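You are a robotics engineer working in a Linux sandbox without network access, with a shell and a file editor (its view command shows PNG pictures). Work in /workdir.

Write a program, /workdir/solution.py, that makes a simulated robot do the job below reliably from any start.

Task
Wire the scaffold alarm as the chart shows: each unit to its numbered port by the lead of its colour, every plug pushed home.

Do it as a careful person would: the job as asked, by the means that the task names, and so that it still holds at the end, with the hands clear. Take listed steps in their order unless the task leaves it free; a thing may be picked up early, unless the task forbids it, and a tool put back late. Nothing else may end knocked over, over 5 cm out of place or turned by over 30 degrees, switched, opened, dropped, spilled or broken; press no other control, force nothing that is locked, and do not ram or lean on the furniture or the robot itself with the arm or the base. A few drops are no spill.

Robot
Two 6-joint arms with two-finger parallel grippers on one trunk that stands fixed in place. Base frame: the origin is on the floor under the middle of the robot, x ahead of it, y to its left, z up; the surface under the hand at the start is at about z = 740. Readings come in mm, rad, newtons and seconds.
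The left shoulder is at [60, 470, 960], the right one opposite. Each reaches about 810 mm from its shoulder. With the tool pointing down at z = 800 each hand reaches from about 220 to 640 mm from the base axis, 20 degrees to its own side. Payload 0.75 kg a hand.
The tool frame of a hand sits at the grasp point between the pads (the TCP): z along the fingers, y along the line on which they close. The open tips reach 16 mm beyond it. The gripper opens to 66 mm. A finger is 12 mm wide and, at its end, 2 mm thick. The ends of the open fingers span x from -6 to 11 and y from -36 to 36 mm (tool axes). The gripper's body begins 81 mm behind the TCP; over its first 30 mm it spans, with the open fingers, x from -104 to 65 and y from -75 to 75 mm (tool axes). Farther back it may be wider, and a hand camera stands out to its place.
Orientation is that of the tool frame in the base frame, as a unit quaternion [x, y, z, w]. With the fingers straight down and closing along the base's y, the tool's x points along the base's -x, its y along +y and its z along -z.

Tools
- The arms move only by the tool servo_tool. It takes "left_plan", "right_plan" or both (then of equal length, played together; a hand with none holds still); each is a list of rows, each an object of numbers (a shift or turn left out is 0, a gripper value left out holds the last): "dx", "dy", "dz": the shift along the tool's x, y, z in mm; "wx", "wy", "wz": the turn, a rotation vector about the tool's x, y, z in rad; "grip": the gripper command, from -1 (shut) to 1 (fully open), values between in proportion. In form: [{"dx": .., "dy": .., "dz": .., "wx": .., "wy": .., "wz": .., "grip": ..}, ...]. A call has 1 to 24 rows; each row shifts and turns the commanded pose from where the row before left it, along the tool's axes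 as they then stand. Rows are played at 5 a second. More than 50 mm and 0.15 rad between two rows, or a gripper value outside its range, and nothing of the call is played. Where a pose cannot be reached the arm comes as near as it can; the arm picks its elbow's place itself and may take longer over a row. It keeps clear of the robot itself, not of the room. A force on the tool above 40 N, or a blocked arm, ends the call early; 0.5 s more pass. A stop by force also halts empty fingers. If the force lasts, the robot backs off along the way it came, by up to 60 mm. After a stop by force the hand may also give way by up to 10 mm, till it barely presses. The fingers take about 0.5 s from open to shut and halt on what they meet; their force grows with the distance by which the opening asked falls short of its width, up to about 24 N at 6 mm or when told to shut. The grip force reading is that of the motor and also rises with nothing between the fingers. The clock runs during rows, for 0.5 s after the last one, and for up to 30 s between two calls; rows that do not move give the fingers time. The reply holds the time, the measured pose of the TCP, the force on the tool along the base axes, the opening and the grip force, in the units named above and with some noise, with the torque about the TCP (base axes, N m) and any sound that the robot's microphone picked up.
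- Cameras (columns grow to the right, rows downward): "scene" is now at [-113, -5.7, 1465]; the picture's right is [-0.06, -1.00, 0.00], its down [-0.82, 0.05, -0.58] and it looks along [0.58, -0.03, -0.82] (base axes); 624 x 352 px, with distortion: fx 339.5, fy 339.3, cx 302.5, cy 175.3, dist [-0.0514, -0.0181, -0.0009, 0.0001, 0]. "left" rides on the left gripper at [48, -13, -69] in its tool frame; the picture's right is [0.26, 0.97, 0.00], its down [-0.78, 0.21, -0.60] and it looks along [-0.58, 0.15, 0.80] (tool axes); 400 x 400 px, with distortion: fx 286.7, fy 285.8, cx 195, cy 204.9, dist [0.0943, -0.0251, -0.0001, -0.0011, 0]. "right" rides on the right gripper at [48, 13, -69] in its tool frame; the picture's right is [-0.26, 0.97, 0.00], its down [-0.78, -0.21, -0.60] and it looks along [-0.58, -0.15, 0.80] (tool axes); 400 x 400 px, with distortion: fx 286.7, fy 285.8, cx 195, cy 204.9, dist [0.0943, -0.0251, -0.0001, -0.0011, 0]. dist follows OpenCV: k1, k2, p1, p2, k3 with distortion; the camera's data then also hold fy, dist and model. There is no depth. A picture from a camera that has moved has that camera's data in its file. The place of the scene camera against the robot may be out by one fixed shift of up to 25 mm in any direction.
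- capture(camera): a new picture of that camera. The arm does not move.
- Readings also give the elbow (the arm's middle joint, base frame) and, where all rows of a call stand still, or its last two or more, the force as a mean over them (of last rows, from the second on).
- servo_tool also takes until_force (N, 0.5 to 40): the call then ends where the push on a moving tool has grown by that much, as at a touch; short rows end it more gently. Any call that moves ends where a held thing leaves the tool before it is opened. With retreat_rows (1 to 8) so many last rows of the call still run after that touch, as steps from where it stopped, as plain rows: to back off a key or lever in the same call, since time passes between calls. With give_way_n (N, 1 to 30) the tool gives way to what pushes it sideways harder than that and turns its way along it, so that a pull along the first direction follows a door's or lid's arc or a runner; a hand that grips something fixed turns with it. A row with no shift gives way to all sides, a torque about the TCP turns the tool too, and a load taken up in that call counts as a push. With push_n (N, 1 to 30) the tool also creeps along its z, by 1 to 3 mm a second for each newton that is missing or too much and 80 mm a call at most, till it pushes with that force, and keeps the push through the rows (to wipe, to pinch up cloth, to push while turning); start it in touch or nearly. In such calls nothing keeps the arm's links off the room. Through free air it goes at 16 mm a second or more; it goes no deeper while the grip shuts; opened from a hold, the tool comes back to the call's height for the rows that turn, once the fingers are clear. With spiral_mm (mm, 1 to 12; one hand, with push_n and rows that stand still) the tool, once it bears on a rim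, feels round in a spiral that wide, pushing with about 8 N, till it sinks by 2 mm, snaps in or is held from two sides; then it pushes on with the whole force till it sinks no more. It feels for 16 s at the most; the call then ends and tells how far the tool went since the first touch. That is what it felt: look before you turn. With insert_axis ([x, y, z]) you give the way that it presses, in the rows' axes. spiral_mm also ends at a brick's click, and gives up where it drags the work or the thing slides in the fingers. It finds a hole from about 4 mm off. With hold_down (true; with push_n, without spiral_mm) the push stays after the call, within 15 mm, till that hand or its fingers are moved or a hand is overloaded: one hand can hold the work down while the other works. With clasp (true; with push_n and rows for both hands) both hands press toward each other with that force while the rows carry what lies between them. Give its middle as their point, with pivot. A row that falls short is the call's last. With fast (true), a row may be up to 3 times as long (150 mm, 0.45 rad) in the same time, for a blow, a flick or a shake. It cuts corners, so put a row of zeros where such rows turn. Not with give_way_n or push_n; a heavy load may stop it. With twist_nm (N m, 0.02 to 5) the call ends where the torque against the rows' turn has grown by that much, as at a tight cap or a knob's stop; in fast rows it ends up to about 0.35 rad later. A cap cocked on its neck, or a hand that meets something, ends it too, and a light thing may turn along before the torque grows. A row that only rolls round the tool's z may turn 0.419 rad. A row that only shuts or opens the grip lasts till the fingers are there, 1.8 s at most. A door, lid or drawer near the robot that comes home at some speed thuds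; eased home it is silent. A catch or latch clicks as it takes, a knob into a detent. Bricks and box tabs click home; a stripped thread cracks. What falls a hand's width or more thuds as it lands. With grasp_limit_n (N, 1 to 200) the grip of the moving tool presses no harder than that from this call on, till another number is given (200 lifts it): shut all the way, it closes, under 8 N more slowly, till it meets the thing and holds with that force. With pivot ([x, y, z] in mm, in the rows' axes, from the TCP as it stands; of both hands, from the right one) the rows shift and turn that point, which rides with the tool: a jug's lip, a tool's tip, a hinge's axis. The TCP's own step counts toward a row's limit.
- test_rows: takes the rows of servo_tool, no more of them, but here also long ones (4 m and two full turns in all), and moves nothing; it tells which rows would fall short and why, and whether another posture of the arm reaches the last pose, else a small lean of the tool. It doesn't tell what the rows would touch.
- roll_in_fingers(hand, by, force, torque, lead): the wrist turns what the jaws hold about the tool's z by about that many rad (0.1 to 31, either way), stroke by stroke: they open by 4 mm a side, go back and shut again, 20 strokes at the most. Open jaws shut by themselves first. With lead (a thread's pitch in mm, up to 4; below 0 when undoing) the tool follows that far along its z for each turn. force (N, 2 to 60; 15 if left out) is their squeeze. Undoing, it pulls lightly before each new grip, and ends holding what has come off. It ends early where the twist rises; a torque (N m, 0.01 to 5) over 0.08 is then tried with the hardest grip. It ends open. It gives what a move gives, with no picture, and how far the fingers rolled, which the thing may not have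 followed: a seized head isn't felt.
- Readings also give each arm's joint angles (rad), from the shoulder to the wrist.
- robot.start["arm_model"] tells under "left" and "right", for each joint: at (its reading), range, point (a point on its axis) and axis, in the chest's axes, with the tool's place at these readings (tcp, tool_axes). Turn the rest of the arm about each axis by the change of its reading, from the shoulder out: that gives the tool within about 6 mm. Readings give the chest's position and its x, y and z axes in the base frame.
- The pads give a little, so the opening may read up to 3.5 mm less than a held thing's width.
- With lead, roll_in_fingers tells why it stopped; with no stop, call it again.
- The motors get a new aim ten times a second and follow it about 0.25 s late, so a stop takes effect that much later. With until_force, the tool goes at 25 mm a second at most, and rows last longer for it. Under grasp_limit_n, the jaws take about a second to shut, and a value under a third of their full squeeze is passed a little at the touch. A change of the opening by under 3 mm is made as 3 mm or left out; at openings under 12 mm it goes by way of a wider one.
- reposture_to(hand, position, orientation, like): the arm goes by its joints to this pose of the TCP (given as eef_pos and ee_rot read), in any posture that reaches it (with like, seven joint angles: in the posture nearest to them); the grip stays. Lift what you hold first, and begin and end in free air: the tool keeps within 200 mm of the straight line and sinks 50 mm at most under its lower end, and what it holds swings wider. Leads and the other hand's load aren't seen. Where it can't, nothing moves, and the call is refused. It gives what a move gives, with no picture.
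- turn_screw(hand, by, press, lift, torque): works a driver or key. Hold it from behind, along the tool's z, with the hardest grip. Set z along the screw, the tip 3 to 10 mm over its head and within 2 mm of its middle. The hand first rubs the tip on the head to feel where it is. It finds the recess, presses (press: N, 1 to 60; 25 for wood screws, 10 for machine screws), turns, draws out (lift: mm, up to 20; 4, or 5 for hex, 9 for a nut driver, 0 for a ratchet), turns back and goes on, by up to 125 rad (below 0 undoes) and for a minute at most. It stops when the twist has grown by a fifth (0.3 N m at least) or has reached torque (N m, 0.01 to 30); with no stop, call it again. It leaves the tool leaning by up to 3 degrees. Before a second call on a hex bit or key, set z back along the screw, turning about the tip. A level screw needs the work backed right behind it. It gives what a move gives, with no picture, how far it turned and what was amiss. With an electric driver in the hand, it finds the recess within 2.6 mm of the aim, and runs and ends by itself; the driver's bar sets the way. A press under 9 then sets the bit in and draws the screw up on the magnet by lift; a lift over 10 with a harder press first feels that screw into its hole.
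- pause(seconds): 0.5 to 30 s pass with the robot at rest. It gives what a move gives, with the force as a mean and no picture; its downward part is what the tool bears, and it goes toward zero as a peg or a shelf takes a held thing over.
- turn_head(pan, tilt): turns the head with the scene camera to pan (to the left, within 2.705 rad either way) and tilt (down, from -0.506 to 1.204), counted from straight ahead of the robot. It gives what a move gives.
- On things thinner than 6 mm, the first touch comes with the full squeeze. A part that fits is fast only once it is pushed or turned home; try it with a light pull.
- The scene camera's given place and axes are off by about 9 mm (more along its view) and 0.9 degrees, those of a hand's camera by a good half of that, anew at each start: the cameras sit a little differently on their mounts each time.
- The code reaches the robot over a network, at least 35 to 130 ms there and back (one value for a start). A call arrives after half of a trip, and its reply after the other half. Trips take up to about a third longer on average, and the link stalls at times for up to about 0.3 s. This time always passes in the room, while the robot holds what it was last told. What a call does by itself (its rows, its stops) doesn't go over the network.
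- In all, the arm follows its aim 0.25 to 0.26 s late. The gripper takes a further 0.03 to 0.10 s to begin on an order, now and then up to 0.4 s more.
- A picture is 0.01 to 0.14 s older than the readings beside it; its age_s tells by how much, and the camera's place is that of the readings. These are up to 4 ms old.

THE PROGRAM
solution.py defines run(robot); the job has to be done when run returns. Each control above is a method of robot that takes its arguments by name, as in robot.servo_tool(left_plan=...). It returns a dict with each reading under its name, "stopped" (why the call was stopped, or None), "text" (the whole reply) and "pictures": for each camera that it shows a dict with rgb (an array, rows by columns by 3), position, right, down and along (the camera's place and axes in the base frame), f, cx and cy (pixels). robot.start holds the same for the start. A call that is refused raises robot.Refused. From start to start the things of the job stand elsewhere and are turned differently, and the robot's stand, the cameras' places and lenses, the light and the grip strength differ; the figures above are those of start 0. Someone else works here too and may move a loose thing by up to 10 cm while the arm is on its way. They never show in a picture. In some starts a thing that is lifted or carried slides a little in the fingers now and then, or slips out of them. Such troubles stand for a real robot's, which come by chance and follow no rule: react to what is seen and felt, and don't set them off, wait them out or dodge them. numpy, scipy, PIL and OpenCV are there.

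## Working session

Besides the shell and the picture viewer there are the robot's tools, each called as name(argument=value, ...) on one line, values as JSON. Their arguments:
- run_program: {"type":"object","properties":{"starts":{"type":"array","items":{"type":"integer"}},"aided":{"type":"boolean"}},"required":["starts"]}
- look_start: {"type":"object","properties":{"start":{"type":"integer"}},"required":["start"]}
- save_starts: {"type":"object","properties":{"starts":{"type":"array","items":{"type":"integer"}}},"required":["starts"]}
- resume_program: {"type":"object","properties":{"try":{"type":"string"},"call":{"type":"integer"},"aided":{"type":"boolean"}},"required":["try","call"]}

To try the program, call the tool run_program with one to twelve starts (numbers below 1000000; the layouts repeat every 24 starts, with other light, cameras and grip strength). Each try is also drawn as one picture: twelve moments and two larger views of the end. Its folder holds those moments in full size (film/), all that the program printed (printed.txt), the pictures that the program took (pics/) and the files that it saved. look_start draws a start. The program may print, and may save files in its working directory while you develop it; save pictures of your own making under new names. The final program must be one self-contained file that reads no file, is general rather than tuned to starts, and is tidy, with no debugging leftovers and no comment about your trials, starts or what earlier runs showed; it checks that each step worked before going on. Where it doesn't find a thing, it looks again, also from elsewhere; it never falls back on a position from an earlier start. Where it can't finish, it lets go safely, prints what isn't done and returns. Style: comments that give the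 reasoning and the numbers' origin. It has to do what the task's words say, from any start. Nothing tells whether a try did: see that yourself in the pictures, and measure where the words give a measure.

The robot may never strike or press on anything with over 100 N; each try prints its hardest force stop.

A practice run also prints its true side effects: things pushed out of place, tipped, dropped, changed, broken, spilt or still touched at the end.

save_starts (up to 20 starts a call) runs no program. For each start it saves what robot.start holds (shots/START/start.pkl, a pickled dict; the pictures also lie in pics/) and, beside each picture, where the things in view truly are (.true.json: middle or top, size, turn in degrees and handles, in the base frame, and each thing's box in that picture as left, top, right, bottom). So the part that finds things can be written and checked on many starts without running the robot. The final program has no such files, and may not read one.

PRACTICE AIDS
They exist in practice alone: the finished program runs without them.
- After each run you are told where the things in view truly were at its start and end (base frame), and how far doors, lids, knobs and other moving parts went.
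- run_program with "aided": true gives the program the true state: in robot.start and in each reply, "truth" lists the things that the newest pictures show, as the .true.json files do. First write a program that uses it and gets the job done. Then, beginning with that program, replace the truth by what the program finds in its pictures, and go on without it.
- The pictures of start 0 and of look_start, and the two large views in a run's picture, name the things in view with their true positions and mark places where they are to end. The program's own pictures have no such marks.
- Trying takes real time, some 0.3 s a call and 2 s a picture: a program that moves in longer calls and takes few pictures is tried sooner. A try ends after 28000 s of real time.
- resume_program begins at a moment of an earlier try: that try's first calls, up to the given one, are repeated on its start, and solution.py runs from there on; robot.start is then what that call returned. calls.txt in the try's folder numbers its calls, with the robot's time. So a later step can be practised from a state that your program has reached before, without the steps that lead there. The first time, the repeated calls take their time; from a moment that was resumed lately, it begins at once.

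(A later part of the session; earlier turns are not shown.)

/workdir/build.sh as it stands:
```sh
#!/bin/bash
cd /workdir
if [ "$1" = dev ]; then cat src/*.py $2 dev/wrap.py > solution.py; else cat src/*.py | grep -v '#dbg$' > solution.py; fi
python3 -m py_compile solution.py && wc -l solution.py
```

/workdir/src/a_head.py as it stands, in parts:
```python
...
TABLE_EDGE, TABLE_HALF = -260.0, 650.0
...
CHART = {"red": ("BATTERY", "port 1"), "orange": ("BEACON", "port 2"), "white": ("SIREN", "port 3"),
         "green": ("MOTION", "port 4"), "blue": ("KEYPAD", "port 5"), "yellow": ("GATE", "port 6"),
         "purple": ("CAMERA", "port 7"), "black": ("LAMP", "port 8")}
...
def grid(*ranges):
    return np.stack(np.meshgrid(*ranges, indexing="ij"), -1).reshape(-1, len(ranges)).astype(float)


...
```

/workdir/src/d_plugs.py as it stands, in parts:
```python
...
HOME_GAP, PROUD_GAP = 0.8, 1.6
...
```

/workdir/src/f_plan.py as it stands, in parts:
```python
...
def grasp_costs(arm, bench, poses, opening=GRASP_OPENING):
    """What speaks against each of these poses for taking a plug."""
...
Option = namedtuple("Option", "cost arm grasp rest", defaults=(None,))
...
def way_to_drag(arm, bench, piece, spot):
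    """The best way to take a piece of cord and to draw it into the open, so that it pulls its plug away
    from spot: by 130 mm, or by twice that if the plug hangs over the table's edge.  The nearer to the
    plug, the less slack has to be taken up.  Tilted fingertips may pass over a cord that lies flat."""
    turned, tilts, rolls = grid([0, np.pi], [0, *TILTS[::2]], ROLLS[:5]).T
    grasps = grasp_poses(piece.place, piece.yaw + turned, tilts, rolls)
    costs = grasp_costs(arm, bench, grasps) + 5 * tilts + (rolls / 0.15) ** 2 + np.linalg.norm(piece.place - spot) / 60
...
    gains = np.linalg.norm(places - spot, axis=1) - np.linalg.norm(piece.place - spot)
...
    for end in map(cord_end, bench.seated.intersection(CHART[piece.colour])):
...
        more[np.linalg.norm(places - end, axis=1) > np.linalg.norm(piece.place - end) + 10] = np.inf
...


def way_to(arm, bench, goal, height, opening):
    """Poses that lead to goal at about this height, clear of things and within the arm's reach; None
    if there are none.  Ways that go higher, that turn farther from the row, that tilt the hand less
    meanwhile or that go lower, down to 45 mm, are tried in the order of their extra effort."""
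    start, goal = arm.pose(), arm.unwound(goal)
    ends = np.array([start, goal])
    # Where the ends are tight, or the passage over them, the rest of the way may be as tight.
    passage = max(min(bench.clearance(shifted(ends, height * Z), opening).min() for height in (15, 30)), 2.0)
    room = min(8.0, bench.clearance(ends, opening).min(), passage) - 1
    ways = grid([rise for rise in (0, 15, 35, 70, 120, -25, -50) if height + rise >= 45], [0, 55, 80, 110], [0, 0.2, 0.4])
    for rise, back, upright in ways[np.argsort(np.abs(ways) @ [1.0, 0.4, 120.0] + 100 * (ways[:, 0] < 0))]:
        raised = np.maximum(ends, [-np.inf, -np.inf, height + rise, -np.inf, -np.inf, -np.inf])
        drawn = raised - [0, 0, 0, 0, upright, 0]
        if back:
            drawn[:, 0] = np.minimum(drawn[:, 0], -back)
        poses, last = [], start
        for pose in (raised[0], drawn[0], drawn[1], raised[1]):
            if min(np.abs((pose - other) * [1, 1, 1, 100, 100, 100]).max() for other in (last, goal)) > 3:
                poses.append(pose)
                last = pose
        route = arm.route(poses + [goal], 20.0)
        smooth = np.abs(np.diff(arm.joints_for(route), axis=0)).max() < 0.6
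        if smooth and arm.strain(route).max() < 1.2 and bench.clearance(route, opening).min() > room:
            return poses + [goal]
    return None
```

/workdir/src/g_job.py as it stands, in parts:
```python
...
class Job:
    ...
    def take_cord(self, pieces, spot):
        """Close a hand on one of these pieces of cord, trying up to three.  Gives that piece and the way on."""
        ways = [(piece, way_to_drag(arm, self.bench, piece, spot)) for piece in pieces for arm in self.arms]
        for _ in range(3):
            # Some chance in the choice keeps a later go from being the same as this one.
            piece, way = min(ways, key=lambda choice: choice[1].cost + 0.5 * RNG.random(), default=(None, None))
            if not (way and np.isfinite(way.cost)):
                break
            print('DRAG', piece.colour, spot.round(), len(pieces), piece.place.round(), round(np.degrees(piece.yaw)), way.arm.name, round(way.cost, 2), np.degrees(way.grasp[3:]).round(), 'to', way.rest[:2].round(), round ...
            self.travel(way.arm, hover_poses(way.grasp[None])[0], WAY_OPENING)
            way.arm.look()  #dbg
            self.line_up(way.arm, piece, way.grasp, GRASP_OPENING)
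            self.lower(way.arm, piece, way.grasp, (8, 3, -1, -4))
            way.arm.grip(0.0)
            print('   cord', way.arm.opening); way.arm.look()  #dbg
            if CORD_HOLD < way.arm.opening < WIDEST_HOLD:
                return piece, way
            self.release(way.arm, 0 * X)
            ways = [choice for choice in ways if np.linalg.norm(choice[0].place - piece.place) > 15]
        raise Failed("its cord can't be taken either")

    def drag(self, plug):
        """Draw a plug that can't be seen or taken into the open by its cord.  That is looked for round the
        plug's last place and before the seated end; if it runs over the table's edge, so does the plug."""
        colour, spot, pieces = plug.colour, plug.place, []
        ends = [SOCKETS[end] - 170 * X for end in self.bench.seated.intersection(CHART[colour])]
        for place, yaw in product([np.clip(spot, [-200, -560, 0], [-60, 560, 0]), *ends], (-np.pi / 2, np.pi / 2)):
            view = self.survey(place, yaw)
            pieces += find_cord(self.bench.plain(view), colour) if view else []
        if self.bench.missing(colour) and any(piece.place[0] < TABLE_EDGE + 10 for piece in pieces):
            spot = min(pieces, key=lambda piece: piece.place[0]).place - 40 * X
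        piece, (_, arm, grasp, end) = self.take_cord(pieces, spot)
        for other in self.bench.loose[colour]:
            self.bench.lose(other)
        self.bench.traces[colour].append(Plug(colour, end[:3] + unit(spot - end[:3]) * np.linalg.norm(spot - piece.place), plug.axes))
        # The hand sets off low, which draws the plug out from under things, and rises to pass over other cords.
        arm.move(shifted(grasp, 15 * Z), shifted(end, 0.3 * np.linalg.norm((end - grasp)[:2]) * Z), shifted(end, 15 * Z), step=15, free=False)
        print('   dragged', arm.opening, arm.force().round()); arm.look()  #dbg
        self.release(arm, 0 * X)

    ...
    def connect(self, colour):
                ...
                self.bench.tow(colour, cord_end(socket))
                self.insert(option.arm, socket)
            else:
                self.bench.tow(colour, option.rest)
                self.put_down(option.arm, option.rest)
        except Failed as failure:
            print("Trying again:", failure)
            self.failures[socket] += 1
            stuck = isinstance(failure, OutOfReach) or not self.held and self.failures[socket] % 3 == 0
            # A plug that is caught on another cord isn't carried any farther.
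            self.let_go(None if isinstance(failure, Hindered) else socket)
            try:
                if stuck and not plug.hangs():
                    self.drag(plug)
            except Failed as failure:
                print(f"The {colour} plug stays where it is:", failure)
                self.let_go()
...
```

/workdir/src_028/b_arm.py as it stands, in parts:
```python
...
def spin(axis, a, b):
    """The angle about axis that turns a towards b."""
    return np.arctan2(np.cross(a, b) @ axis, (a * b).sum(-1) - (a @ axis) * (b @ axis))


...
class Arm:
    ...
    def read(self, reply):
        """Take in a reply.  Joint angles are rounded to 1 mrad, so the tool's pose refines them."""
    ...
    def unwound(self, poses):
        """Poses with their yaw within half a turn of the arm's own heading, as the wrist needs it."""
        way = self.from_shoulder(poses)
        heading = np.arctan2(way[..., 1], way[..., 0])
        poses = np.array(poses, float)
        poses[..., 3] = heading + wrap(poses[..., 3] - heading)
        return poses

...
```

View /workdir/m1.png

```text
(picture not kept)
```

```bash
cd /workdir && python - <<'EOF'
p='src/f_plan.py'; s=open(p).read()
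a=s.index('    shifts = grid(np.array([-80, -115, -150])'); b=s.index('def way_to(arm')
s=s[:a]+'''    grasp = arm.unwound(grasps[costs.argmin()])
    changes = grid(np.array([-80, -115, -150]) - piece.place[0], np.arange(-240, 241, 30), [0], [0], [0], [0])
    places = piece.place + changes[:, :3]
    gains = np.linalg.norm(places - spot, axis=1) - np.linalg.norm(piece.place - spot)
    more = np.abs(gains - (130 if spot[0] > TABLE_EDGE else 260)) / 30 + np.linalg.norm(changes, axis=1) / 200
    # The stiff cord keeps the heading that it is held in, so it is swung about its seated plug, and
    # never drawn away from that.
    for end in map(cord_end, bench.seated.intersection(CHART[piece.colour])):
        changes[:, 3] = spin(Z, piece.place - end, places - end)
        more[np.linalg.norm(places - end, axis=1) > np.linalg.norm(piece.place - end) + 10] = np.inf
    ends = grasp + changes
    more += grasp_costs(arm, bench, ends)
    # Neither the table's end nor the wrist's stop may be in the way.
    more[(np.abs(places[:, 1]) > TABLE_HALF - 200) | (np.abs(arm.unwound(ends) - ends)[:, 3] > 1)] = np.inf
    return Option(costs.min() + more.min(), arm, grasp, ends[more.argmin()])


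'''+s[b:]
open(p,'w').write(s)
p='src/g_job.py'; s=open(p).read()
s=s.replace("self.failures[socket] % 4 == 0","self.failures[socket] % 3 == 0")
s=s.replace("0.3 * np.linalg.norm(end - grasp) * Z","0.3 * np.linalg.norm((end - grasp)[:2]) * Z")
s=s.replace("'to', way.rest[:2].round())","'to', way.rest[:2].round(), round(np.degrees(way.rest[3])))")
open(p,'w').write(s)
EOF
python dev/snap.py 028_start983 565 "job.drag(job.bench.trace('yellow')); job.connect('yellow'); raise Failed('end')"
```

```text
2181 solution.py
```

resume_program(try="028_start983", call=565)

```text
start 983: the program ran to its end; ended at 1074 s after 70 calls; force stops 0; side effects: none; picture: runs/033_start983/film.png
truly, at the start (base frame, mm): red lead middle [344.0, 322.0, 743.0]; red plug middle [338.0, 502.0, 747.0], turned -89.0 degrees; red plug middle [349.0, 140.0, 746.0], turned -40.0 degrees; white lead middle [242.0, 327.0, 743.0]; white plug middle [239.0, 509.0, 746.0], turned -42.0 degrees; white plug middle [244.0, 145.0, 746.0], turned -48.0 degrees; orange lead middle [407.0, 329.0, 743.0]; orange plug middle [423.0, 510.0, 746.0], turned -50.0 degrees; orange plug middle [391.0, 148.0, 746.0], turned -50.0 degrees; blue lead middle [313.0, 395.0, 743.0]; blue plug middle [360.0, 571.0, 746.0], turned -9.0 degrees; blue plug middle [266.0, 219.0, 746.0], turned -55.0 degrees; green lead middle [361.0, -203.0, 744.0]; green plug middle [294.0, -35.0, 746.0], turned 20.0 degrees; green plug middle [402.0, -378.0, 746.0], turned -149.0 degrees; purple lead middle [405.0, -111.0, 743.0]
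truly, at the end (base frame, mm): red lead middle [365.0, 352.0, 761.0]; red plug middle [436.0, 485.0, 776.0], turned -90.0 degrees; red plug middle [436.0, 227.0, 776.0], turned -97.0 degrees; white lead middle [242.0, 327.0, 743.0]; white plug middle [239.0, 509.0, 746.0], turned -43.0 degrees; white plug middle [244.0, 145.0, 746.0], turned -47.0 degrees; orange lead middle [381.0, 215.0, 781.0]; orange plug middle [435.0, 354.0, 776.0], turned 94.0 degrees; orange plug middle [436.0, 190.0, 776.0], turned -100.0 degrees; blue lead middle [353.0, 182.0, 759.0]; blue plug middle [436.0, 290.0, 777.0], turned 98.0 degrees; blue plug middle [437.0, 82.0, 776.0], turned 129.0 degrees; green lead middle [352.0, 9.0, 762.0]; green plug middle [436.0, 118.0, 777.0], turned 179.0 degrees; green plug middle [436.0, -90.0, 776.0], turned 22.0 degrees; purple lead middle [354.0, -92.0, 768.0]
[11] DRAG yellow [-301. -354.    2.] 46 [-232. -346.    2.] 0 right 4.58 [180.  12.   0.] to [ -80. -136.] 96
[69] Giving up: end
[70] Not done: white into SIREN, white into port 3
[70] cpu 10 pics 11
```

```bash
cd /workdir && ./build.sh dev && rm -rf src_034 && cp -r src src_034
```

```text
2160 solution.py
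```

run_program(starts=[1200,1201,1202,1205,1208,1210,1213,1216,1218,1219,1222,1223])

```text
start 1200: the program ran to its end; ended at 1057 s after 634 calls; force stops 0; side effects: none; picture: runs/034_start1200/film.png
truly, at the start (base frame, mm): red lead middle [471.0, 91.0, 743.0]; red plug middle [469.0, 272.0, 746.0], turned -43.0 degrees; red plug middle [472.0, -91.0, 746.0], turned -41.0 degrees; white lead middle [277.0, 168.0, 743.0]; white plug middle [265.0, 350.0, 746.0], turned -41.0 degrees; white plug middle [289.0, -13.0, 746.0], turned -44.0 degrees; orange lead middle [416.0, 124.0, 745.0]; orange plug middle [427.0, 304.0, 746.0], turned 7.0 degrees; orange plug middle [403.0, -56.0, 746.0], turned -167.0 degrees; blue lead middle [395.0, 223.0, 745.0]; blue plug middle [331.0, 394.0, 746.0], turned 9.0 degrees; blue plug middle [472.0, 61.0, 747.0], turned 116.0 degrees; green lead middle [335.0, -317.0, 743.0]; green plug middle [332.0, -135.0, 746.0], turned -44.0 degrees; green plug middle [337.0, -498.0, 746.0], turned -47.0 degrees; purple lead middle [447.0, -303.0, 743.0]
truly, at the end (base frame, mm): red lead middle [416.0, 151.0, 759.0]; red plug middle [486.0, 284.0, 776.0], turned 95.0 degrees; red plug middle [487.0, 26.0, 776.0], turned 89.0 degrees; white lead middle [415.0, 83.0, 772.0]; white plug middle [486.0, 220.0, 777.0], turned 112.0 degrees; white plug middle [486.0, -46.0, 776.0], turned -76.0 degrees; orange lead middle [417.0, 54.0, 762.0]; orange plug middle [486.0, 155.0, 776.0], turned 91.0 degrees; orange plug middle [486.0, -10.0, 776.0], turned 91.0 degrees; blue lead middle [404.0, -20.0, 759.0]; blue plug middle [487.0, 90.0, 777.0], turned -150.0 degrees; blue plug middle [487.0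, -118.0, 776.0], turned 88.0 degrees; green lead middle [401.0, -191.0, 764.0]; green plug middle [486.0, -82.0, 776.0], turned 106.0 degrees; green plug middle [487.0, -290.0, 776.0], turned 84.0 degrees; purple lead middle [398.0, -275.0, 758.0]
[195] Trying again: a cord has got between the fingers and the black plug
[634] All sixteen plugs are home.
[634] cpu 137 pics 92

start 1201: the program ran to its end; ended at 940 s after 559 calls; force stops 0; side effects: none; picture: runs/034_start1201/film.png
truly, at the start (base frame, mm): red lead middle [428.0, 275.0, 743.0]; red plug middle [428.0, 456.0, 746.0], turned -44.0 degrees; red plug middle [427.0, 93.0, 746.0], turned -42.0 degrees; white lead middle [324.0, 248.0, 743.0]; white plug middle [314.0, 429.0, 746.0], turned -41.0 degrees; white plug middle [335.0, 66.0, 746.0], turned -45.0 degrees; orange lead middle [502.0, 241.0, 743.0]; orange plug middle [511.0, 423.0, 746.0], turned -48.0 degrees; orange plug middle [493.0, 60.0, 746.0], turned -48.0 degrees; blue lead middle [386.0, 303.0, 743.0]; blue plug middle [395.0, 484.0, 746.0], turned -47.0 degrees; blue plug middle [378.0, 121.0, 746.0], turned -49.0 degrees; green lead middle [393.0, -181.0, 743.0]; green plug middle [399.0, 1.0, 746.0], turned -47.0 degrees; green plug middle [387.0, -363.0, 746.0], turned -50.0 degrees; purple lead middle [521.0, -203.0, 743.0]
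truly, at the end (base frame, mm): red lead middle [467.0, 300.0, 756.0]; red plug middle [537.0, 435.0, 776.0], turned 91.0 degrees; red plug middle [537.0, 176.0, 776.0], turned -98.0 degrees; white lead middle [466.0, 234.0, 766.0]; white plug middle [537.0, 370.0, 776.0], turned 90.0 degrees; white plug middle [537.0, 104.0, 776.0], turned 94.0 degrees; orange lead middle [455.0, 220.0, 760.0]; orange plug middle [537.0, 305.0, 776.0], turned 89.0 degrees; orange plug middle [536.0, 140.0, 776.0], turned -136.0 degrees; blue lead middle [453.0, 131.0, 761.0]; blue plug middle [537.0, 240.0, 776.0], turned 88.0 degrees; blue plug middle [537.0, 32.0, 776.0], turned 91.0 degrees; green lead middle [452.0, -42.0, 761.0]; green plug middle [537.0, 68.0, 776.0], turned -89.0 degrees; green plug middle [537.0, -140.0, 776.0], turned 91.0 degrees; purple lead middle [455.0, -140.0, 759.0]
[338] Trying again: the fingers didn't get down beside the green plug
[559] All sixteen plugs are home.
[559] cpu 115 pics 73

start 1202: the program ran to its end; ended at 869 s after 532 calls; force stops 0; side effects: none; picture: runs/034_start1202/film.png
truly, at the start (base frame, mm): red lead middle [345.0, 204.0, 743.0]; red plug middle [337.0, 385.0, 746.0], turned -41.0 degrees; red plug middle [353.0, 22.0, 746.0], turned -40.0 degrees; white lead middle [386.0, 289.0, 745.0]; white plug middle [360.0, 469.0, 746.0], turned 100.0 degrees; white plug middle [408.0, 109.0, 746.0], turned -84.0 degrees; orange lead middle [395.0, 122.0, 743.0]; orange plug middle [372.0, 297.0, 746.0], turned 75.0 degrees; orange plug middle [412.0, -64.0, 746.0], turned 49.0 degrees; blue lead middle [275.0, 220.0, 743.0]; blue plug middle [287.0, 401.0, 746.0], turned -48.0 degrees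; blue plug middle [263.0, 39.0, 746.0], turned -50.0 degrees; green lead middle [281.0, -209.0, 743.0]; green plug middle [270.0, -27.0, 746.0], turned 3.0 degrees; green plug middle [275.0, -391.0, 746.0], turned -10.0 degrees; purple lead middle [381.0, -284.0, 743.0]
truly, at the end (base frame, mm): red lead middle [360.0, 199.0, 765.0]; red plug middle [437.0, 335.0, 776.0], turned 94.0 degrees; red plug middle [436.0, 76.0, 776.0], turned 71.0 degrees; white lead middle [366.0, 151.0, 760.0]; white plug middle [436.0, 270.0, 777.0], turned -77.0 degrees; white plug middle [437.0, 4.0, 776.0], turned -84.0 degrees; orange lead middle [357.0, 138.0, 765.0]; orange plug middle [436.0, 205.0, 776.0], turned 79.0 degrees; orange plug middle [436.0, 40.0, 776.0], turned 170.0 degrees; blue lead middle [350.0, 35.0, 768.0]; blue plug middle [436.0, 140.0, 776.0], turned 98.0 degrees; blue plug middle [437.0, -68.0, 776.0], turned 90.0 degrees; green lead middle [351.0, -141.0, 768.0]; green plug middle [436.0, -32.0, 777.0], turned 164.0 degrees; green plug middle [436.0, -240.0, 777.0], turned 77.0 degrees; purple lead middle [347.0, -224.0, 757.0]
[532] All sixteen plugs are home.
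[532] cpu 108 pics 69

start 1205: the program ran to its end; ended at 900 s after 538 calls; force stops 1, the hardest at 40 N; side effects: none; picture: runs/034_start1205/film.png
truly, at the start (base frame, mm): red lead middle [385.0, 223.0, 743.0]; red plug middle [378.0, 404.0, 746.0], turned -47.0 degrees; red plug middle [391.0, 41.0, 746.0], turned -44.0 degrees; white lead middle [265.0, 222.0, 743.0]; white plug middle [267.0, 404.0, 746.0], turned -45.0 degrees; white plug middle [264.0, 40.0, 746.0], turned -48.0 degrees; orange lead middle [437.0, 197.0, 743.0]; orange plug middle [437.0, 378.0, 746.0], turned -45.0 degrees; orange plug middle [436.0, 15.0, 746.0], turned -46.0 degrees; blue lead middle [342.0, 161.0, 743.0]; blue plug middle [353.0, 343.0, 746.0], turned -43.0 degrees; blue plug middle [331.0, -20.0, 746.0], turned -50.0 degrees; green lead middle [350.0, -327.0, 744.0]; green plug middle [355.0, -146.0, 747.0], turned -86.0 degrees; green plug middle [350.0, -508.0, 746.0], turned -82.0 degrees; purple lead middle [456.0, -317.0, 743.0]
truly, at the end (base frame, mm): red lead middle [417.0, 202.0, 760.0]; red plug middle [486.0, 335.0, 777.0], turned -94.0 degrees; red plug middle [487.0, 76.0, 776.0], turned 91.0 degrees; white lead middle [413.0, 133.0, 771.0]; white plug middle [487.0, 270.0, 776.0], turned 90.0 degrees; white plug middle [487.0, 4.0, 776.0], turned 89.0 degrees; orange lead middle [413.0, 110.0, 771.0]; orange plug middle [486.0, 205.0, 776.0], turned 83.0 degrees; orange plug middle [486.0, 40.0, 775.0], turned 101.0 degrees; blue lead middle [401.0, 32.0, 765.0]; blue plug middle [487.0, 140.0, 776.0], turned 89.0 degrees; blue plug middle [486.0, -68.0, 776.0], turned -82.0 degrees; green lead middle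 [402.0, -140.0, 760.0]; green plug middle [486.0, -32.0, 776.0], turned 91.0 degrees; green plug middle [487.0, -240.0, 776.0], turned 90.0 degrees; purple lead middle [397.0, -224.0, 757.0]
[468] Trying again: stopped in row 1 (left hand): the force on the tool passed its limit at 40 N (the readings are from after the 
[538] All sixteen plugs are home.
[538] cpu 112 pics 70

start 1208: the program ran to its end; ended at 1777 s after 942 calls; force stops 8, the hardest at 51 N; side effects: none; picture: runs/034_start1208/film.png
truly, at the start (base frame, mm): red lead middle [437.0, 234.0, 743.0]; red plug middle [447.0, 415.0, 746.0], turned -48.0 degrees; red plug middle [426.0, 52.0, 746.0], turned -46.0 degrees; white lead middle [336.0, 204.0, 743.0]; white plug middle [321.0, 386.0, 746.0], turned -40.0 degrees; white plug middle [351.0, 23.0, 746.0], turned -43.0 degrees; orange lead middle [511.0, 292.0, 743.0]; orange plug middle [524.0, 473.0, 746.0], turned -49.0 degrees; orange plug middle [497.0, 110.0, 746.0], turned -50.0 degrees; blue lead middle [385.0, 225.0, 743.0]; blue plug middle [374.0, 406.0, 746.0], turned -41.0 degrees; blue plug middle [395.0, 43.0, 746.0], turned -43.0 degrees; green lead middle [414.0, -306.0, 743.0]; green plug middle [406.0, -124.0, 746.0], turned -42.0 degrees; green plug middle [422.0, -487.0, 746.0], turned -45.0 degrees; purple lead middle [525.0, -171.0, 743.0]
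truly, at the end (base frame, mm): red lead middle [465.0, 249.0, 761.0]; red plug middle [536.0, 385.0, 776.0], turned 96.0 degrees; red plug middle [536.0, 126.0, 777.0], turned 2.0 degrees; white lead middle [465.0, 184.0, 770.0]; white plug middle [537.0, 320.0, 776.0], turned 90.0 degrees; white plug middle [536.0, 54.0, 777.0], turned 71.0 degrees; orange lead middle [455.0, 165.0, 764.0]; orange plug middle [536.0, 255.0, 776.0], turned 90.0 degrees; orange plug middle [536.0, 90.0, 775.0], turned 100.0 degrees; blue lead middle [452.0, 81.0, 764.0]; blue plug middle [536.0, 190.0, 777.0], turned 113.0 degrees; blue plug middle [536.0, -18.0, 776.0], turned 87.0 degrees; green lead middle [465.0, -116.0, 757.0]; green plug middle [536.0, 18.0, 776.0], turned 88.0 degrees; green plug middle [537.0, -190.0, 776.0], turned 75.0 degrees; purple lead middle [467.0, -201.0, 776.0]
[92] Trying again: stopped in row 20 (right hand): the held thing left the tool; the commanded pose is now the measured one
[126] Trying again: the purple plug can't be taken where it lies
[138] DRAG purple [-20. -19.   6.] 40 [ -86. -116.    2.] 75 right 3.73 [-105.    0.    0.] to [-150. -236.] -44
[154] DRAG purple [-20. -19.   6.] 40 [-72. -75.   2.] 60 right 3.67 [60.  0.  0.] to [-115. -195.] 102
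[168] DRAG purple [-20. -19.   6.] 40 [ -60. -121.    2.] 0 right 3.61 [0. 0. 0.] to [-115. -241.] 70
[178] The purple plug stays where it is: stopped in row 12 (right hand): the force on the tool passed its limit at 40 N (the readings are from after th
[246] Trying again: the purple plug can't be taken where it lies
[257] DRAG purple [-10. -60.   6.] 58 [ -93. -125.    2.] 0 right 3.43 [0. 0. 0.] to [-150. -245.] 61
[269] DRAG purple [-10. -60.   6.] 58 [-114. -131.    2.] 30 right 3.95 [30.  0.  0.] to [-150. -281.] 101
[307] Trying again: stopped in row 5 (right hand): the force on the tool passed its limit at 40 N (the readings are from after the
[331] Trying again: stopped in row 7 (right hand): the force on the tool passed its limit at 40 N (the readings are from after the
[337] Another view is needed: the right hand did not get where it was sent
[352] Trying again: the fingers didn't get down beside the purple plug
[392] Trying again: the purple plug can't be taken where it lies
[404] DRAG purple [ -56. -112.   11.] 51 [ -63. -130.    2.] 30 right 2.29 [30. 12.  0.] to [-115. -250.] 104
[415] The purple plug stays where it is: stopped in row 19 (right hand): the force on the tool passed its limit at 40 N (the readings are from after th
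[416] Another view is needed: stopped in row 3 (right hand): the force on the tool passed its limit at 51 N (the readings are from after the
[429] Trying again: the purple plug doesn't show clearly
[774] The plug in port 8 is not home.
[789] Trying again: the fingers didn't get down beside the black plug
[805] Trying again: the fingers didn't close on the black plug
[818] DRAG black [ -84. -198.    6.] 22 [-111. -231.    2.] 150 right 2.97 [150.   0.   0.] to [ -80. -351.] 176
[830] The black plug stays where it is: stopped in row 18 (right hand): the force on the tool passed its limit at 40 N (the readings are from after th
[849] Trying again: the fingers didn't close on the black plug
[942] All sixteen plugs are home.
[942] cpu 229 pics 161

start 1210: the program ran to its end; ended at 877 s after 529 calls; force stops 0; side effects: none; picture: runs/034_start1210/film.png
truly, at the start (base frame, mm): red lead middle [460.0, 219.0, 743.0]; red plug middle [460.0, 400.0, 746.0], turned -44.0 degrees; red plug middle [460.0, 36.0, 746.0], turned -42.0 degrees; white lead middle [336.0, 122.0, 743.0]; white plug middle [293.0, 298.0, 746.0], turned -24.0 degrees; white plug middle [380.0, -54.0, 746.0], turned -27.0 degrees; orange lead middle [429.0, 114.0, 743.0]; orange plug middle [419.0, 296.0, 746.0], turned -42.0 degrees; orange plug middle [439.0, -67.0, 746.0], turned -42.0 degrees; blue lead middle [335.0, 75.0, 755.0]; blue plug middle [324.0, 255.0, 748.0], turned -164.0 degrees; blue plug middle [306.0, -103.0, 746.0], turned -18.0 degrees; green lead middle [466.0, -391.0, 747.0]; green plug middle [474.0, -208.0, 746.0], turned -157.0 degrees; green plug middle [472.0, -571.0, 746.0], turned -31.0 degrees; purple lead middle [448.0, -312.0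, 743.0]
truly, at the end (base frame, mm): red lead middle [415.0, 151.0, 760.0]; red plug middle [487.0, 285.0, 776.0], turned 93.0 degrees; red plug middle [487.0, 26.0, 776.0], turned 91.0 degrees; white lead middle [416.0, 77.0, 769.0]; white plug middle [487.0, 219.0, 776.0], turned 92.0 degrees; white plug middle [486.0, -46.0, 776.0], turned -99.0 degrees; orange lead middle [397.0, 82.0, 762.0]; orange plug middle [487.0, 155.0, 776.0], turned 89.0 degrees; orange plug middle [487.0, -10.0, 776.0], turned -90.0 degrees; blue lead middle [412.0, 4.0, 773.0]; blue plug middle [486.0, 90.0, 777.0], turned 6.0 degrees; blue plug middle [486.0, -118.0, 777.0], turned 158.0 degrees; green lead middle [407.0, -198.0, 757.0]; green plug middle [487.0, -82.0, 776.0], turned -49.0 degrees; green plug middle [487.0, -290.0, 776.0], turned 91.0 degrees; purple lead middle [406.0, -280.0, 760.0]
[226] Trying again: the fingers didn't get down beside the green plug
[529] All sixteen plugs are home.
[529] cpu 108 pics 67

start 1213: the program ran to its end; ended at 870 s after 529 calls; force stops 1, the hardest at 40 N; side effects: none; picture: runs/034_start1213/film.png
truly, at the start (base frame, mm): red lead middle [438.0, 236.0, 743.0]; red plug middle [435.0, 417.0, 746.0], turned -43.0 degrees; red plug middle [441.0, 54.0, 746.0], turned -41.0 degrees; white lead middle [346.0, 247.0, 743.0]; white plug middle [341.0, 428.0, 746.0], turned -43.0 degrees; white plug middle [351.0, 65.0, 746.0], turned -46.0 degrees; orange lead middle [504.0, 259.0, 743.0]; orange plug middle [513.0, 441.0, 746.0], turned -48.0 degrees; orange plug middle [495.0, 77.0, 746.0], turned -48.0 degrees; blue lead middle [379.0, 278.0, 743.0]; blue plug middle [372.0, 460.0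, 746.0], turned -42.0 degrees; blue plug middle [387.0, 97.0, 746.0], turned -44.0 degrees; green lead middle [389.0, -275.0, 743.0]; green plug middle [408.0, -95.0, 746.0], turned -47.0 degrees; green plug middle [399.0, -453.0, 746.0], turned -39.0 degrees; purple lead middle [529.0, -293.0, 743.0]
truly, at the end (base frame, mm): red lead middle [468.0, 252.0, 757.0]; red plug middle [537.0, 385.0, 776.0], turned 90.0 degrees; red plug middle [537.0, 126.0, 776.0], turned 52.0 degrees; white lead middle [463.0, 182.0, 775.0]; white plug middle [536.0, 320.0, 777.0], turned 104.0 degrees; white plug middle [537.0, 54.0, 776.0], turned 90.0 degrees; orange lead middle [467.0, 161.0, 776.0]; orange plug middle [537.0, 255.0, 776.0], turned 88.0 degrees; orange plug middle [537.0, 90.0, 776.0], turned 96.0 degrees; blue lead middle [451.0, 82.0, 766.0]; blue plug middle [537.0, 190.0, 776.0], turned 86.0 degrees; blue plug middle [537.0, -18.0, 776.0], turned 90.0 degrees; green lead middle [452.0, -90.0, 761.0]; green plug middle [536.0, 18.0, 776.0], turned 90.0 degrees; green plug middle [536.0, -190.0, 776.0], turned 88.0 degrees; purple lead middle [446.0, -175.0, 756.0]
[529] All sixteen plugs are home.
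[529] cpu 111 pics 69

start 1216: the program ran to its end; ended at 981 s after 600 calls; force stops 1, the hardest at 40 N; side effects: none; picture: runs/034_start1216/film.png
truly, at the start (base frame, mm): red lead middle [438.0, 267.0, 743.0]; red plug middle [448.0, 448.0, 746.0], turned -47.0 degrees; red plug middle [429.0, 85.0, 746.0], turned -45.0 degrees; white lead middle [372.0, 316.0, 743.0]; white plug middle [405.0, 494.0, 746.0], turned -26.0 degrees; white plug middle [358.0, 134.0, 746.0], turned -1.0 degrees; orange lead middle [488.0, 233.0, 743.0]; orange plug middle [510.0, 413.0, 746.0], turned -52.0 degrees; orange plug middle [466.0, 52.0, 746.0], turned -52.0 degrees; blue lead middle [383.0, 195.0, 743.0]; blue plug middle [397.0, 377.0, 746.0], turned -6.0 degrees; blue plug middle [358.0, 15.0, 746.0], turned -18.0 degrees; green lead middle [505.0, -320.0, 743.0]; green plug middle [520.0, -138.0, 746.0], turned -49.0 degrees; green plug middle [490.0, -501.0, 746.0], turned -52.0 degrees; purple lead middle [482.0, -251.0, 745.0]
truly, at the end (base frame, mm): red lead middle [465.0, 247.0, 760.0]; red plug middle [537.0, 385.0, 776.0], turned -90.0 degrees; red plug middle [537.0, 126.0, 776.0], turned 93.0 degrees; white lead middle [465.0, 185.0, 767.0]; white plug middle [536.0, 320.0, 777.0], turned 100.0 degrees; white plug middle [536.0, 55.0, 776.0], turned 85.0 degrees; orange lead middle [452.0, 178.0, 758.0]; orange plug middle [537.0, 255.0, 776.0], turned 89.0 degrees; orange plug middle [537.0, 90.0, 776.0], turned 96.0 degrees; blue lead middle [452.0, 82.0, 764.0]; blue plug middle [537.0, 190.0, 776.0], turned 89.0 degrees; blue plug middle [537.0, -18.0, 776.0], turned 90.0 degrees; green lead middle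 [470.0, -101.0, 771.0]; green plug middle [537.0, 18.0, 776.0], turned 89.0 degrees; green plug middle [536.0, -190.0, 776.0], turned 98.0 degrees; purple lead middle [469.0, -181.0, 767.0]
[70] Trying again: the green plug sits badly in the fingers
[207] Trying again: the purple plug is no longer where it was
[600] All sixteen plugs are home.
[600] cpu 120 pics 81

start 1218: the program ran to its end; ended at 896 s after 553 calls; force stops 0; side effects: none; picture: runs/034_start1218/film.png
truly, at the start (base frame, mm): red lead middle [335.0, 146.0, 743.0]; red plug middle [329.0, 327.0, 746.0], turned -42.0 degrees; red plug middle [341.0, -36.0, 746.0], turned -40.0 degrees; white lead middle [230.0, 203.0, 743.0]; white plug middle [270.0, 382.0, 746.0], turned 93.0 degrees; white plug middle [254.0, 18.0, 746.0], turned 107.0 degrees; orange lead middle [407.0, 123.0, 743.0]; orange plug middle [415.0, 304.0, 746.0], turned -47.0 degrees; orange plug middle [399.0, -59.0, 746.0], turned -48.0 degrees; blue lead middle [251.0, 100.0, 743.0]; blue plug middle [279.0, 280.0, 746.0], turned -52.0 degrees; blue plug middle [223.0, -79.0, 746.0], turned -55.0 degrees; green lead middle [297.0, -347.0, 743.0]; green plug middle [293.0, -165.0, 746.0], turned -132.0 degrees; green plug middle [301.0, -529.0, 746.0], turned -47.0 degrees; purple lead middle [400.0, -339.0, 743.0]
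truly, at the end (base frame, mm): red lead middle [366.0, 151.0, 760.0]; red plug middle [436.0, 285.0, 776.0], turned 94.0 degrees; red plug middle [437.0, 26.0, 776.0], turned 33.0 degrees; white lead middle [357.0, 85.0, 760.0]; white plug middle [436.0, 220.0, 776.0], turned 98.0 degrees; white plug middle [437.0, -46.0, 776.0], turned 90.0 degrees; orange lead middle [364.0, 58.0, 780.0]; orange plug middle [437.0, 155.0, 776.0], turned 81.0 degrees; orange plug middle [437.0, -10.0, 776.0], turned 95.0 degrees; blue lead middle [350.0, -16.0, 774.0]; blue plug middle [436.0, 90.0, 777.0], turned -165.0 degrees; blue plug middle [436.0, -118.0, 776.0], turned -23.0 degrees; green lead middle [352.0, -191.0, 764.0]; green plug middle [437.0, -82.0, 776.0], turned -97.0 degrees; green plug middle [437.0, -289.0, 776.0], turned 89.0 degrees; purple lead middle [348.0, -273.0, 757.0]
[269] Trying again: the black plug sits badly in the fingers
[553] All sixteen plugs are home.
[553] cpu 113 pics 75

start 1219: the program ran to its end; ended at 3991 s after 1796 calls; force stops 1, the hardest at 40 N; side effects: none; picture: runs/034_start1219/film.png
truly, at the start (base frame, mm): red lead middle [441.0, 281.0, 743.0]; red plug middle [431.0, 462.0, 746.0], turned -41.0 degrees; red plug middle [452.0, 99.0, 746.0], turned -39.0 degrees; white lead middle [340.0, 256.0, 743.0]; white plug middle [336.0, 438.0, 746.0], turned -43.0 degrees; white plug middle [345.0, 75.0, 746.0], turned -46.0 degrees; orange lead middle [505.0, 347.0, 744.0]; orange plug middle [501.0, 527.0, 746.0], turned -58.0 degrees; orange plug middle [502.0, 166.0, 747.0], turned -90.0 degrees; blue lead middle [497.0, 269.0, 744.0]; blue plug middle [501.0, 449.0, 747.0], turned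 -80.0 degrees; blue plug middle [491.0, 89.0, 746.0], turned -47.0 degrees; green lead middle [426.0, -256.0, 756.0]; green plug middle [403.0, -75.0, 746.0], turned 8.0 degrees; green plug middle [443.0, -438.0, 748.0], turned -171.0 degrees; purple lead middle [526.0, -227.0, 743.0]
truly, at the end (base frame, mm): red lead middle [466.0, 299.0, 761.0]; red plug middle [537.0, 435.0, 776.0], turned 90.0 degrees; red plug middle [537.0, 176.0, 776.0], turned -95.0 degrees; white lead middle [465.0, 234.0, 770.0]; white plug middle [537.0, 370.0, 776.0], turned 90.0 degrees; white plug middle [536.0, 104.0, 776.0], turned 19.0 degrees; orange lead middle [466.0, 199.0, 760.0]; orange plug middle [536.0, 305.0, 776.0], turned 92.0 degrees; orange plug middle [537.0, 140.0, 776.0], turned 112.0 degrees; blue lead middle [453.0, 132.0, 758.0]; blue plug middle [537.0, 240.0, 776.0], turned 88.0 degrees; blue plug middle [537.0, 32.0, 776.0], turned 90.0 degrees; green lead middle [465.0, -494.0, 745.0]; green plug middle [494.0, -318.0, 748.0], turned 159.0 degrees; purple lead middle [528.0, -227.0, 743.0]; purple plug middle [539.0, -45.0, 746.0], turned -35.0 degrees
   6.] 11 [ -66. -272.    2.] 120 right 5.3 [-60.   0.   8.] to [-116.  -92.] -60
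[1330] The black plug stays where it is: stopped in row 1 (right hand): the force on the tool passed its limit at 40 N (the readings are from after the
[1357] Trying again: the fingers didn't close on the green plug
[1380] Trying again: the fingers didn't close on the black plug
[1388] DRAG black [ -78. -278.    7.] 18 [ -76. -304.    2.] 105 right 2.47 [105.   0.   0.] to [-115. -424.] 105
[1400] DRAG black [ -78. -278.    7.] 18 [ -76. -280.    2.] 90 right 2.7 [90.  0. -8.] to [-151. -160.] 90
[1412] DRAG black [ -78. -278.    7.] 18 [ -74. -337.    2.] 105 right 3.69 [105.   0.   0.] to [-150.  -97.] 105
[1424] The black plug stays where it is: its cord can't be taken either
[1436] Trying again: the fingers didn't get down beside the yellow plug
[1443] DRAG yellow [-168. -223.    6.] 21 [-200. -211.    2.] 75 right 2.57 [75.  0.  0.] to [-150.  -61.] 75
[1450] The yellow plug stays where it is: the fingers didn't get down beside the yellow plug
[1467] Trying again: the yellow plug sits badly in the fingers
[1491] Trying again: the fingers didn't close on the yellow plug
[1535] Trying again: the fingers didn't get down beside the yellow plug
[1546] Trying again: the fingers didn't close on the yellow plug
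[1559] DRAG yellow [-198. -249.   13.] 61 [-206. -260.    2.] 90 right 2.1 [90.  0.  0.] to [-150. -110.] 66
[1566] The yellow plug stays where it is: the fingers didn't get down beside the yellow plug
[1581] Trying again: the purple plug doesn't show clearly
[1650] Trying again: the fingers didn't close on the green plug
[1671] Trying again: the fingers didn't close on the black plug
[1685] Trying again: the fingers didn't close on the black plug
[1709] Trying again: the fingers didn't close on the black plug
[1717] DRAG black [ -80. -266.    7.] 20 [ -76. -304.    2.] 75 right 2.52 [75.  0.  0.] to [-115. -424.] 75
[1729] DRAG black [ -80. -266.    7.] 20 [ -74. -280.    2.] 90 right 3.15 [90.  0. -8.] to [-116. -130.] 90
[1741] DRAG black [ -80. -266.    7.] 20 [-156. -210.    2.] 45 right 3.74 [45.  0.  0.] to [-150.  -60.] 45
[1753] The black plug stays where it is: its cord can't be taken either
[1769] Trying again: the fingers didn't get down beside the black plug
[1778] Trying again: the black plug is no longer where it was
[1796] Not done: green into MOTION, green into port 4, yellow into GATE, purple into CAMERA, purple into port 7, blac
[1796] cpu 762 pics 378

start 1222: the program ran to its end; ended at 952 s after 568 calls; force stops 0; side effects: none; picture: runs/034_start1222/film.png
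truly, at the start (base frame, mm): red lead middle [373.0, 376.0, 743.0]; red plug middle [415.0, 553.0, 746.0], turned -51.0 degrees; red plug middle [331.0, 199.0, 746.0], turned -56.0 degrees; white lead middle [246.0, 351.0, 743.0]; white plug middle [262.0, 532.0, 746.0], turned -50.0 degrees; white plug middle [230.0, 170.0, 746.0], turned -53.0 degrees; orange lead middle [406.0, 309.0, 743.0]; orange plug middle [423.0, 490.0, 746.0], turned -43.0 degrees; orange plug middle [389.0, 128.0, 746.0], turned -51.0 degrees; blue lead middle [296.0, 393.0, 743.0]; blue plug middle [320.0, 573.0, 746.0], turned -51.0 degrees; blue plug middle [273.0, 213.0, 746.0], turned -54.0 degrees; green lead middle [302.0, -162.0, 743.0]; green plug middle [307.0, 19.0, 746.0], turned -44.0 degrees; green plug middle [303.0, -342.0, 746.0], turned -51.0 degrees; purple lead middle [377.0, -126.0, 743.0]
truly, at the end (base frame, mm): red lead middle [368.0, 351.0, 758.0]; red plug middle [436.0, 485.0, 777.0], turned -93.0 degrees; red plug middle [437.0, 226.0, 776.0], turned -92.0 degrees; white lead middle [363.0, 282.0, 773.0]; white plug middle [436.0, 420.0, 776.0], turned 95.0 degrees; white plug middle [437.0, 154.0, 776.0], turned -100.0 degrees; orange lead middle [366.0, 259.0, 779.0]; orange plug middle [436.0, 355.0, 776.0], turned 89.0 degrees; orange plug middle [436.0, 190.0, 776.0], turned -99.0 degrees; blue lead middle [351.0, 183.0, 767.0]; blue plug middle [437.0, 290.0, 776.0], turned 93.0 degrees; blue plug middle [436.0, 82.0, 776.0], turned 71.0 degrees; green lead middle [353.0, 8.0, 759.0]; green plug middle [436.0, 118.0, 776.0], turned 1.0 degrees; green plug middle [436.0, -90.0, 776.0], turned 15.0 degrees; purple lead middle [347.0, -74.0, 758.0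]
[568] All sixteen plugs are home.
[568] cpu 105 pics 73

start 1223: the program ran to its end; ended at 959 s after 575 calls; force stops 2, the hardest at 40 N; side effects: none; picture: runs/034_start1223/film.png
truly, at the start (base frame, mm): red lead middle [344.0, 321.0, 743.0]; red plug middle [338.0, 502.0, 747.0], turned -89.0 degrees; red plug middle [349.0, 140.0, 746.0], turned -40.0 degrees; white lead middle [242.0, 327.0, 743.0]; white plug middle [239.0, 509.0, 746.0], turned -42.0 degrees; white plug middle [244.0, 145.0, 746.0], turned -48.0 degrees; orange lead middle [407.0, 329.0, 743.0]; orange plug middle [424.0, 510.0, 746.0], turned -50.0 degrees; orange plug middle [391.0, 148.0, 746.0], turned -51.0 degrees; blue lead middle [313.0, 394.0, 743.0]; blue plug middle [360.0, 571.0, 746.0], turned -9.0 degrees; blue plug middle [266.0, 219.0, 746.0], turned -55.0 degrees; green lead middle [361.0, -203.0, 744.0]; green plug middle [294.0, -35.0, 746.0], turned 20.0 degrees; green plug middle [402.0, -378.0, 746.0], turned -149.0 degrees; purple lead middle [405.0, -111.0, 743.0]
truly, at the end (base frame, mm): red lead middle [365.0, 347.0, 760.0]; red plug middle [436.0, 485.0, 776.0], turned -90.0 degrees; red plug middle [436.0, 226.0, 776.0], turned -88.0 degrees; white lead middle [366.0, 284.0, 767.0]; white plug middle [437.0, 420.0, 776.0], turned 93.0 degrees; white plug middle [436.0, 154.0, 776.0], turned -73.0 degrees; orange lead middle [351.0, 282.0, 758.0]; orange plug middle [437.0, 355.0, 776.0], turned 89.0 degrees; orange plug middle [437.0, 190.0, 776.0], turned -99.0 degrees; blue lead middle [352.0, 182.0, 764.0]; blue plug middle [436.0, 290.0, 777.0], turned 96.0 degrees; blue plug middle [437.0, 82.0, 776.0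], turned 122.0 degrees; green lead middle [354.0, 11.0, 757.0]; green plug middle [436.0, 118.0, 776.0], turned 88.0 degrees; green plug middle [437.0, -90.0, 776.0], turned -13.0 degrees; purple lead middle [356.0, -95.0, 768.0]
[575] All sixteen plugs are home.
[575] cpu 104 pics 74
```

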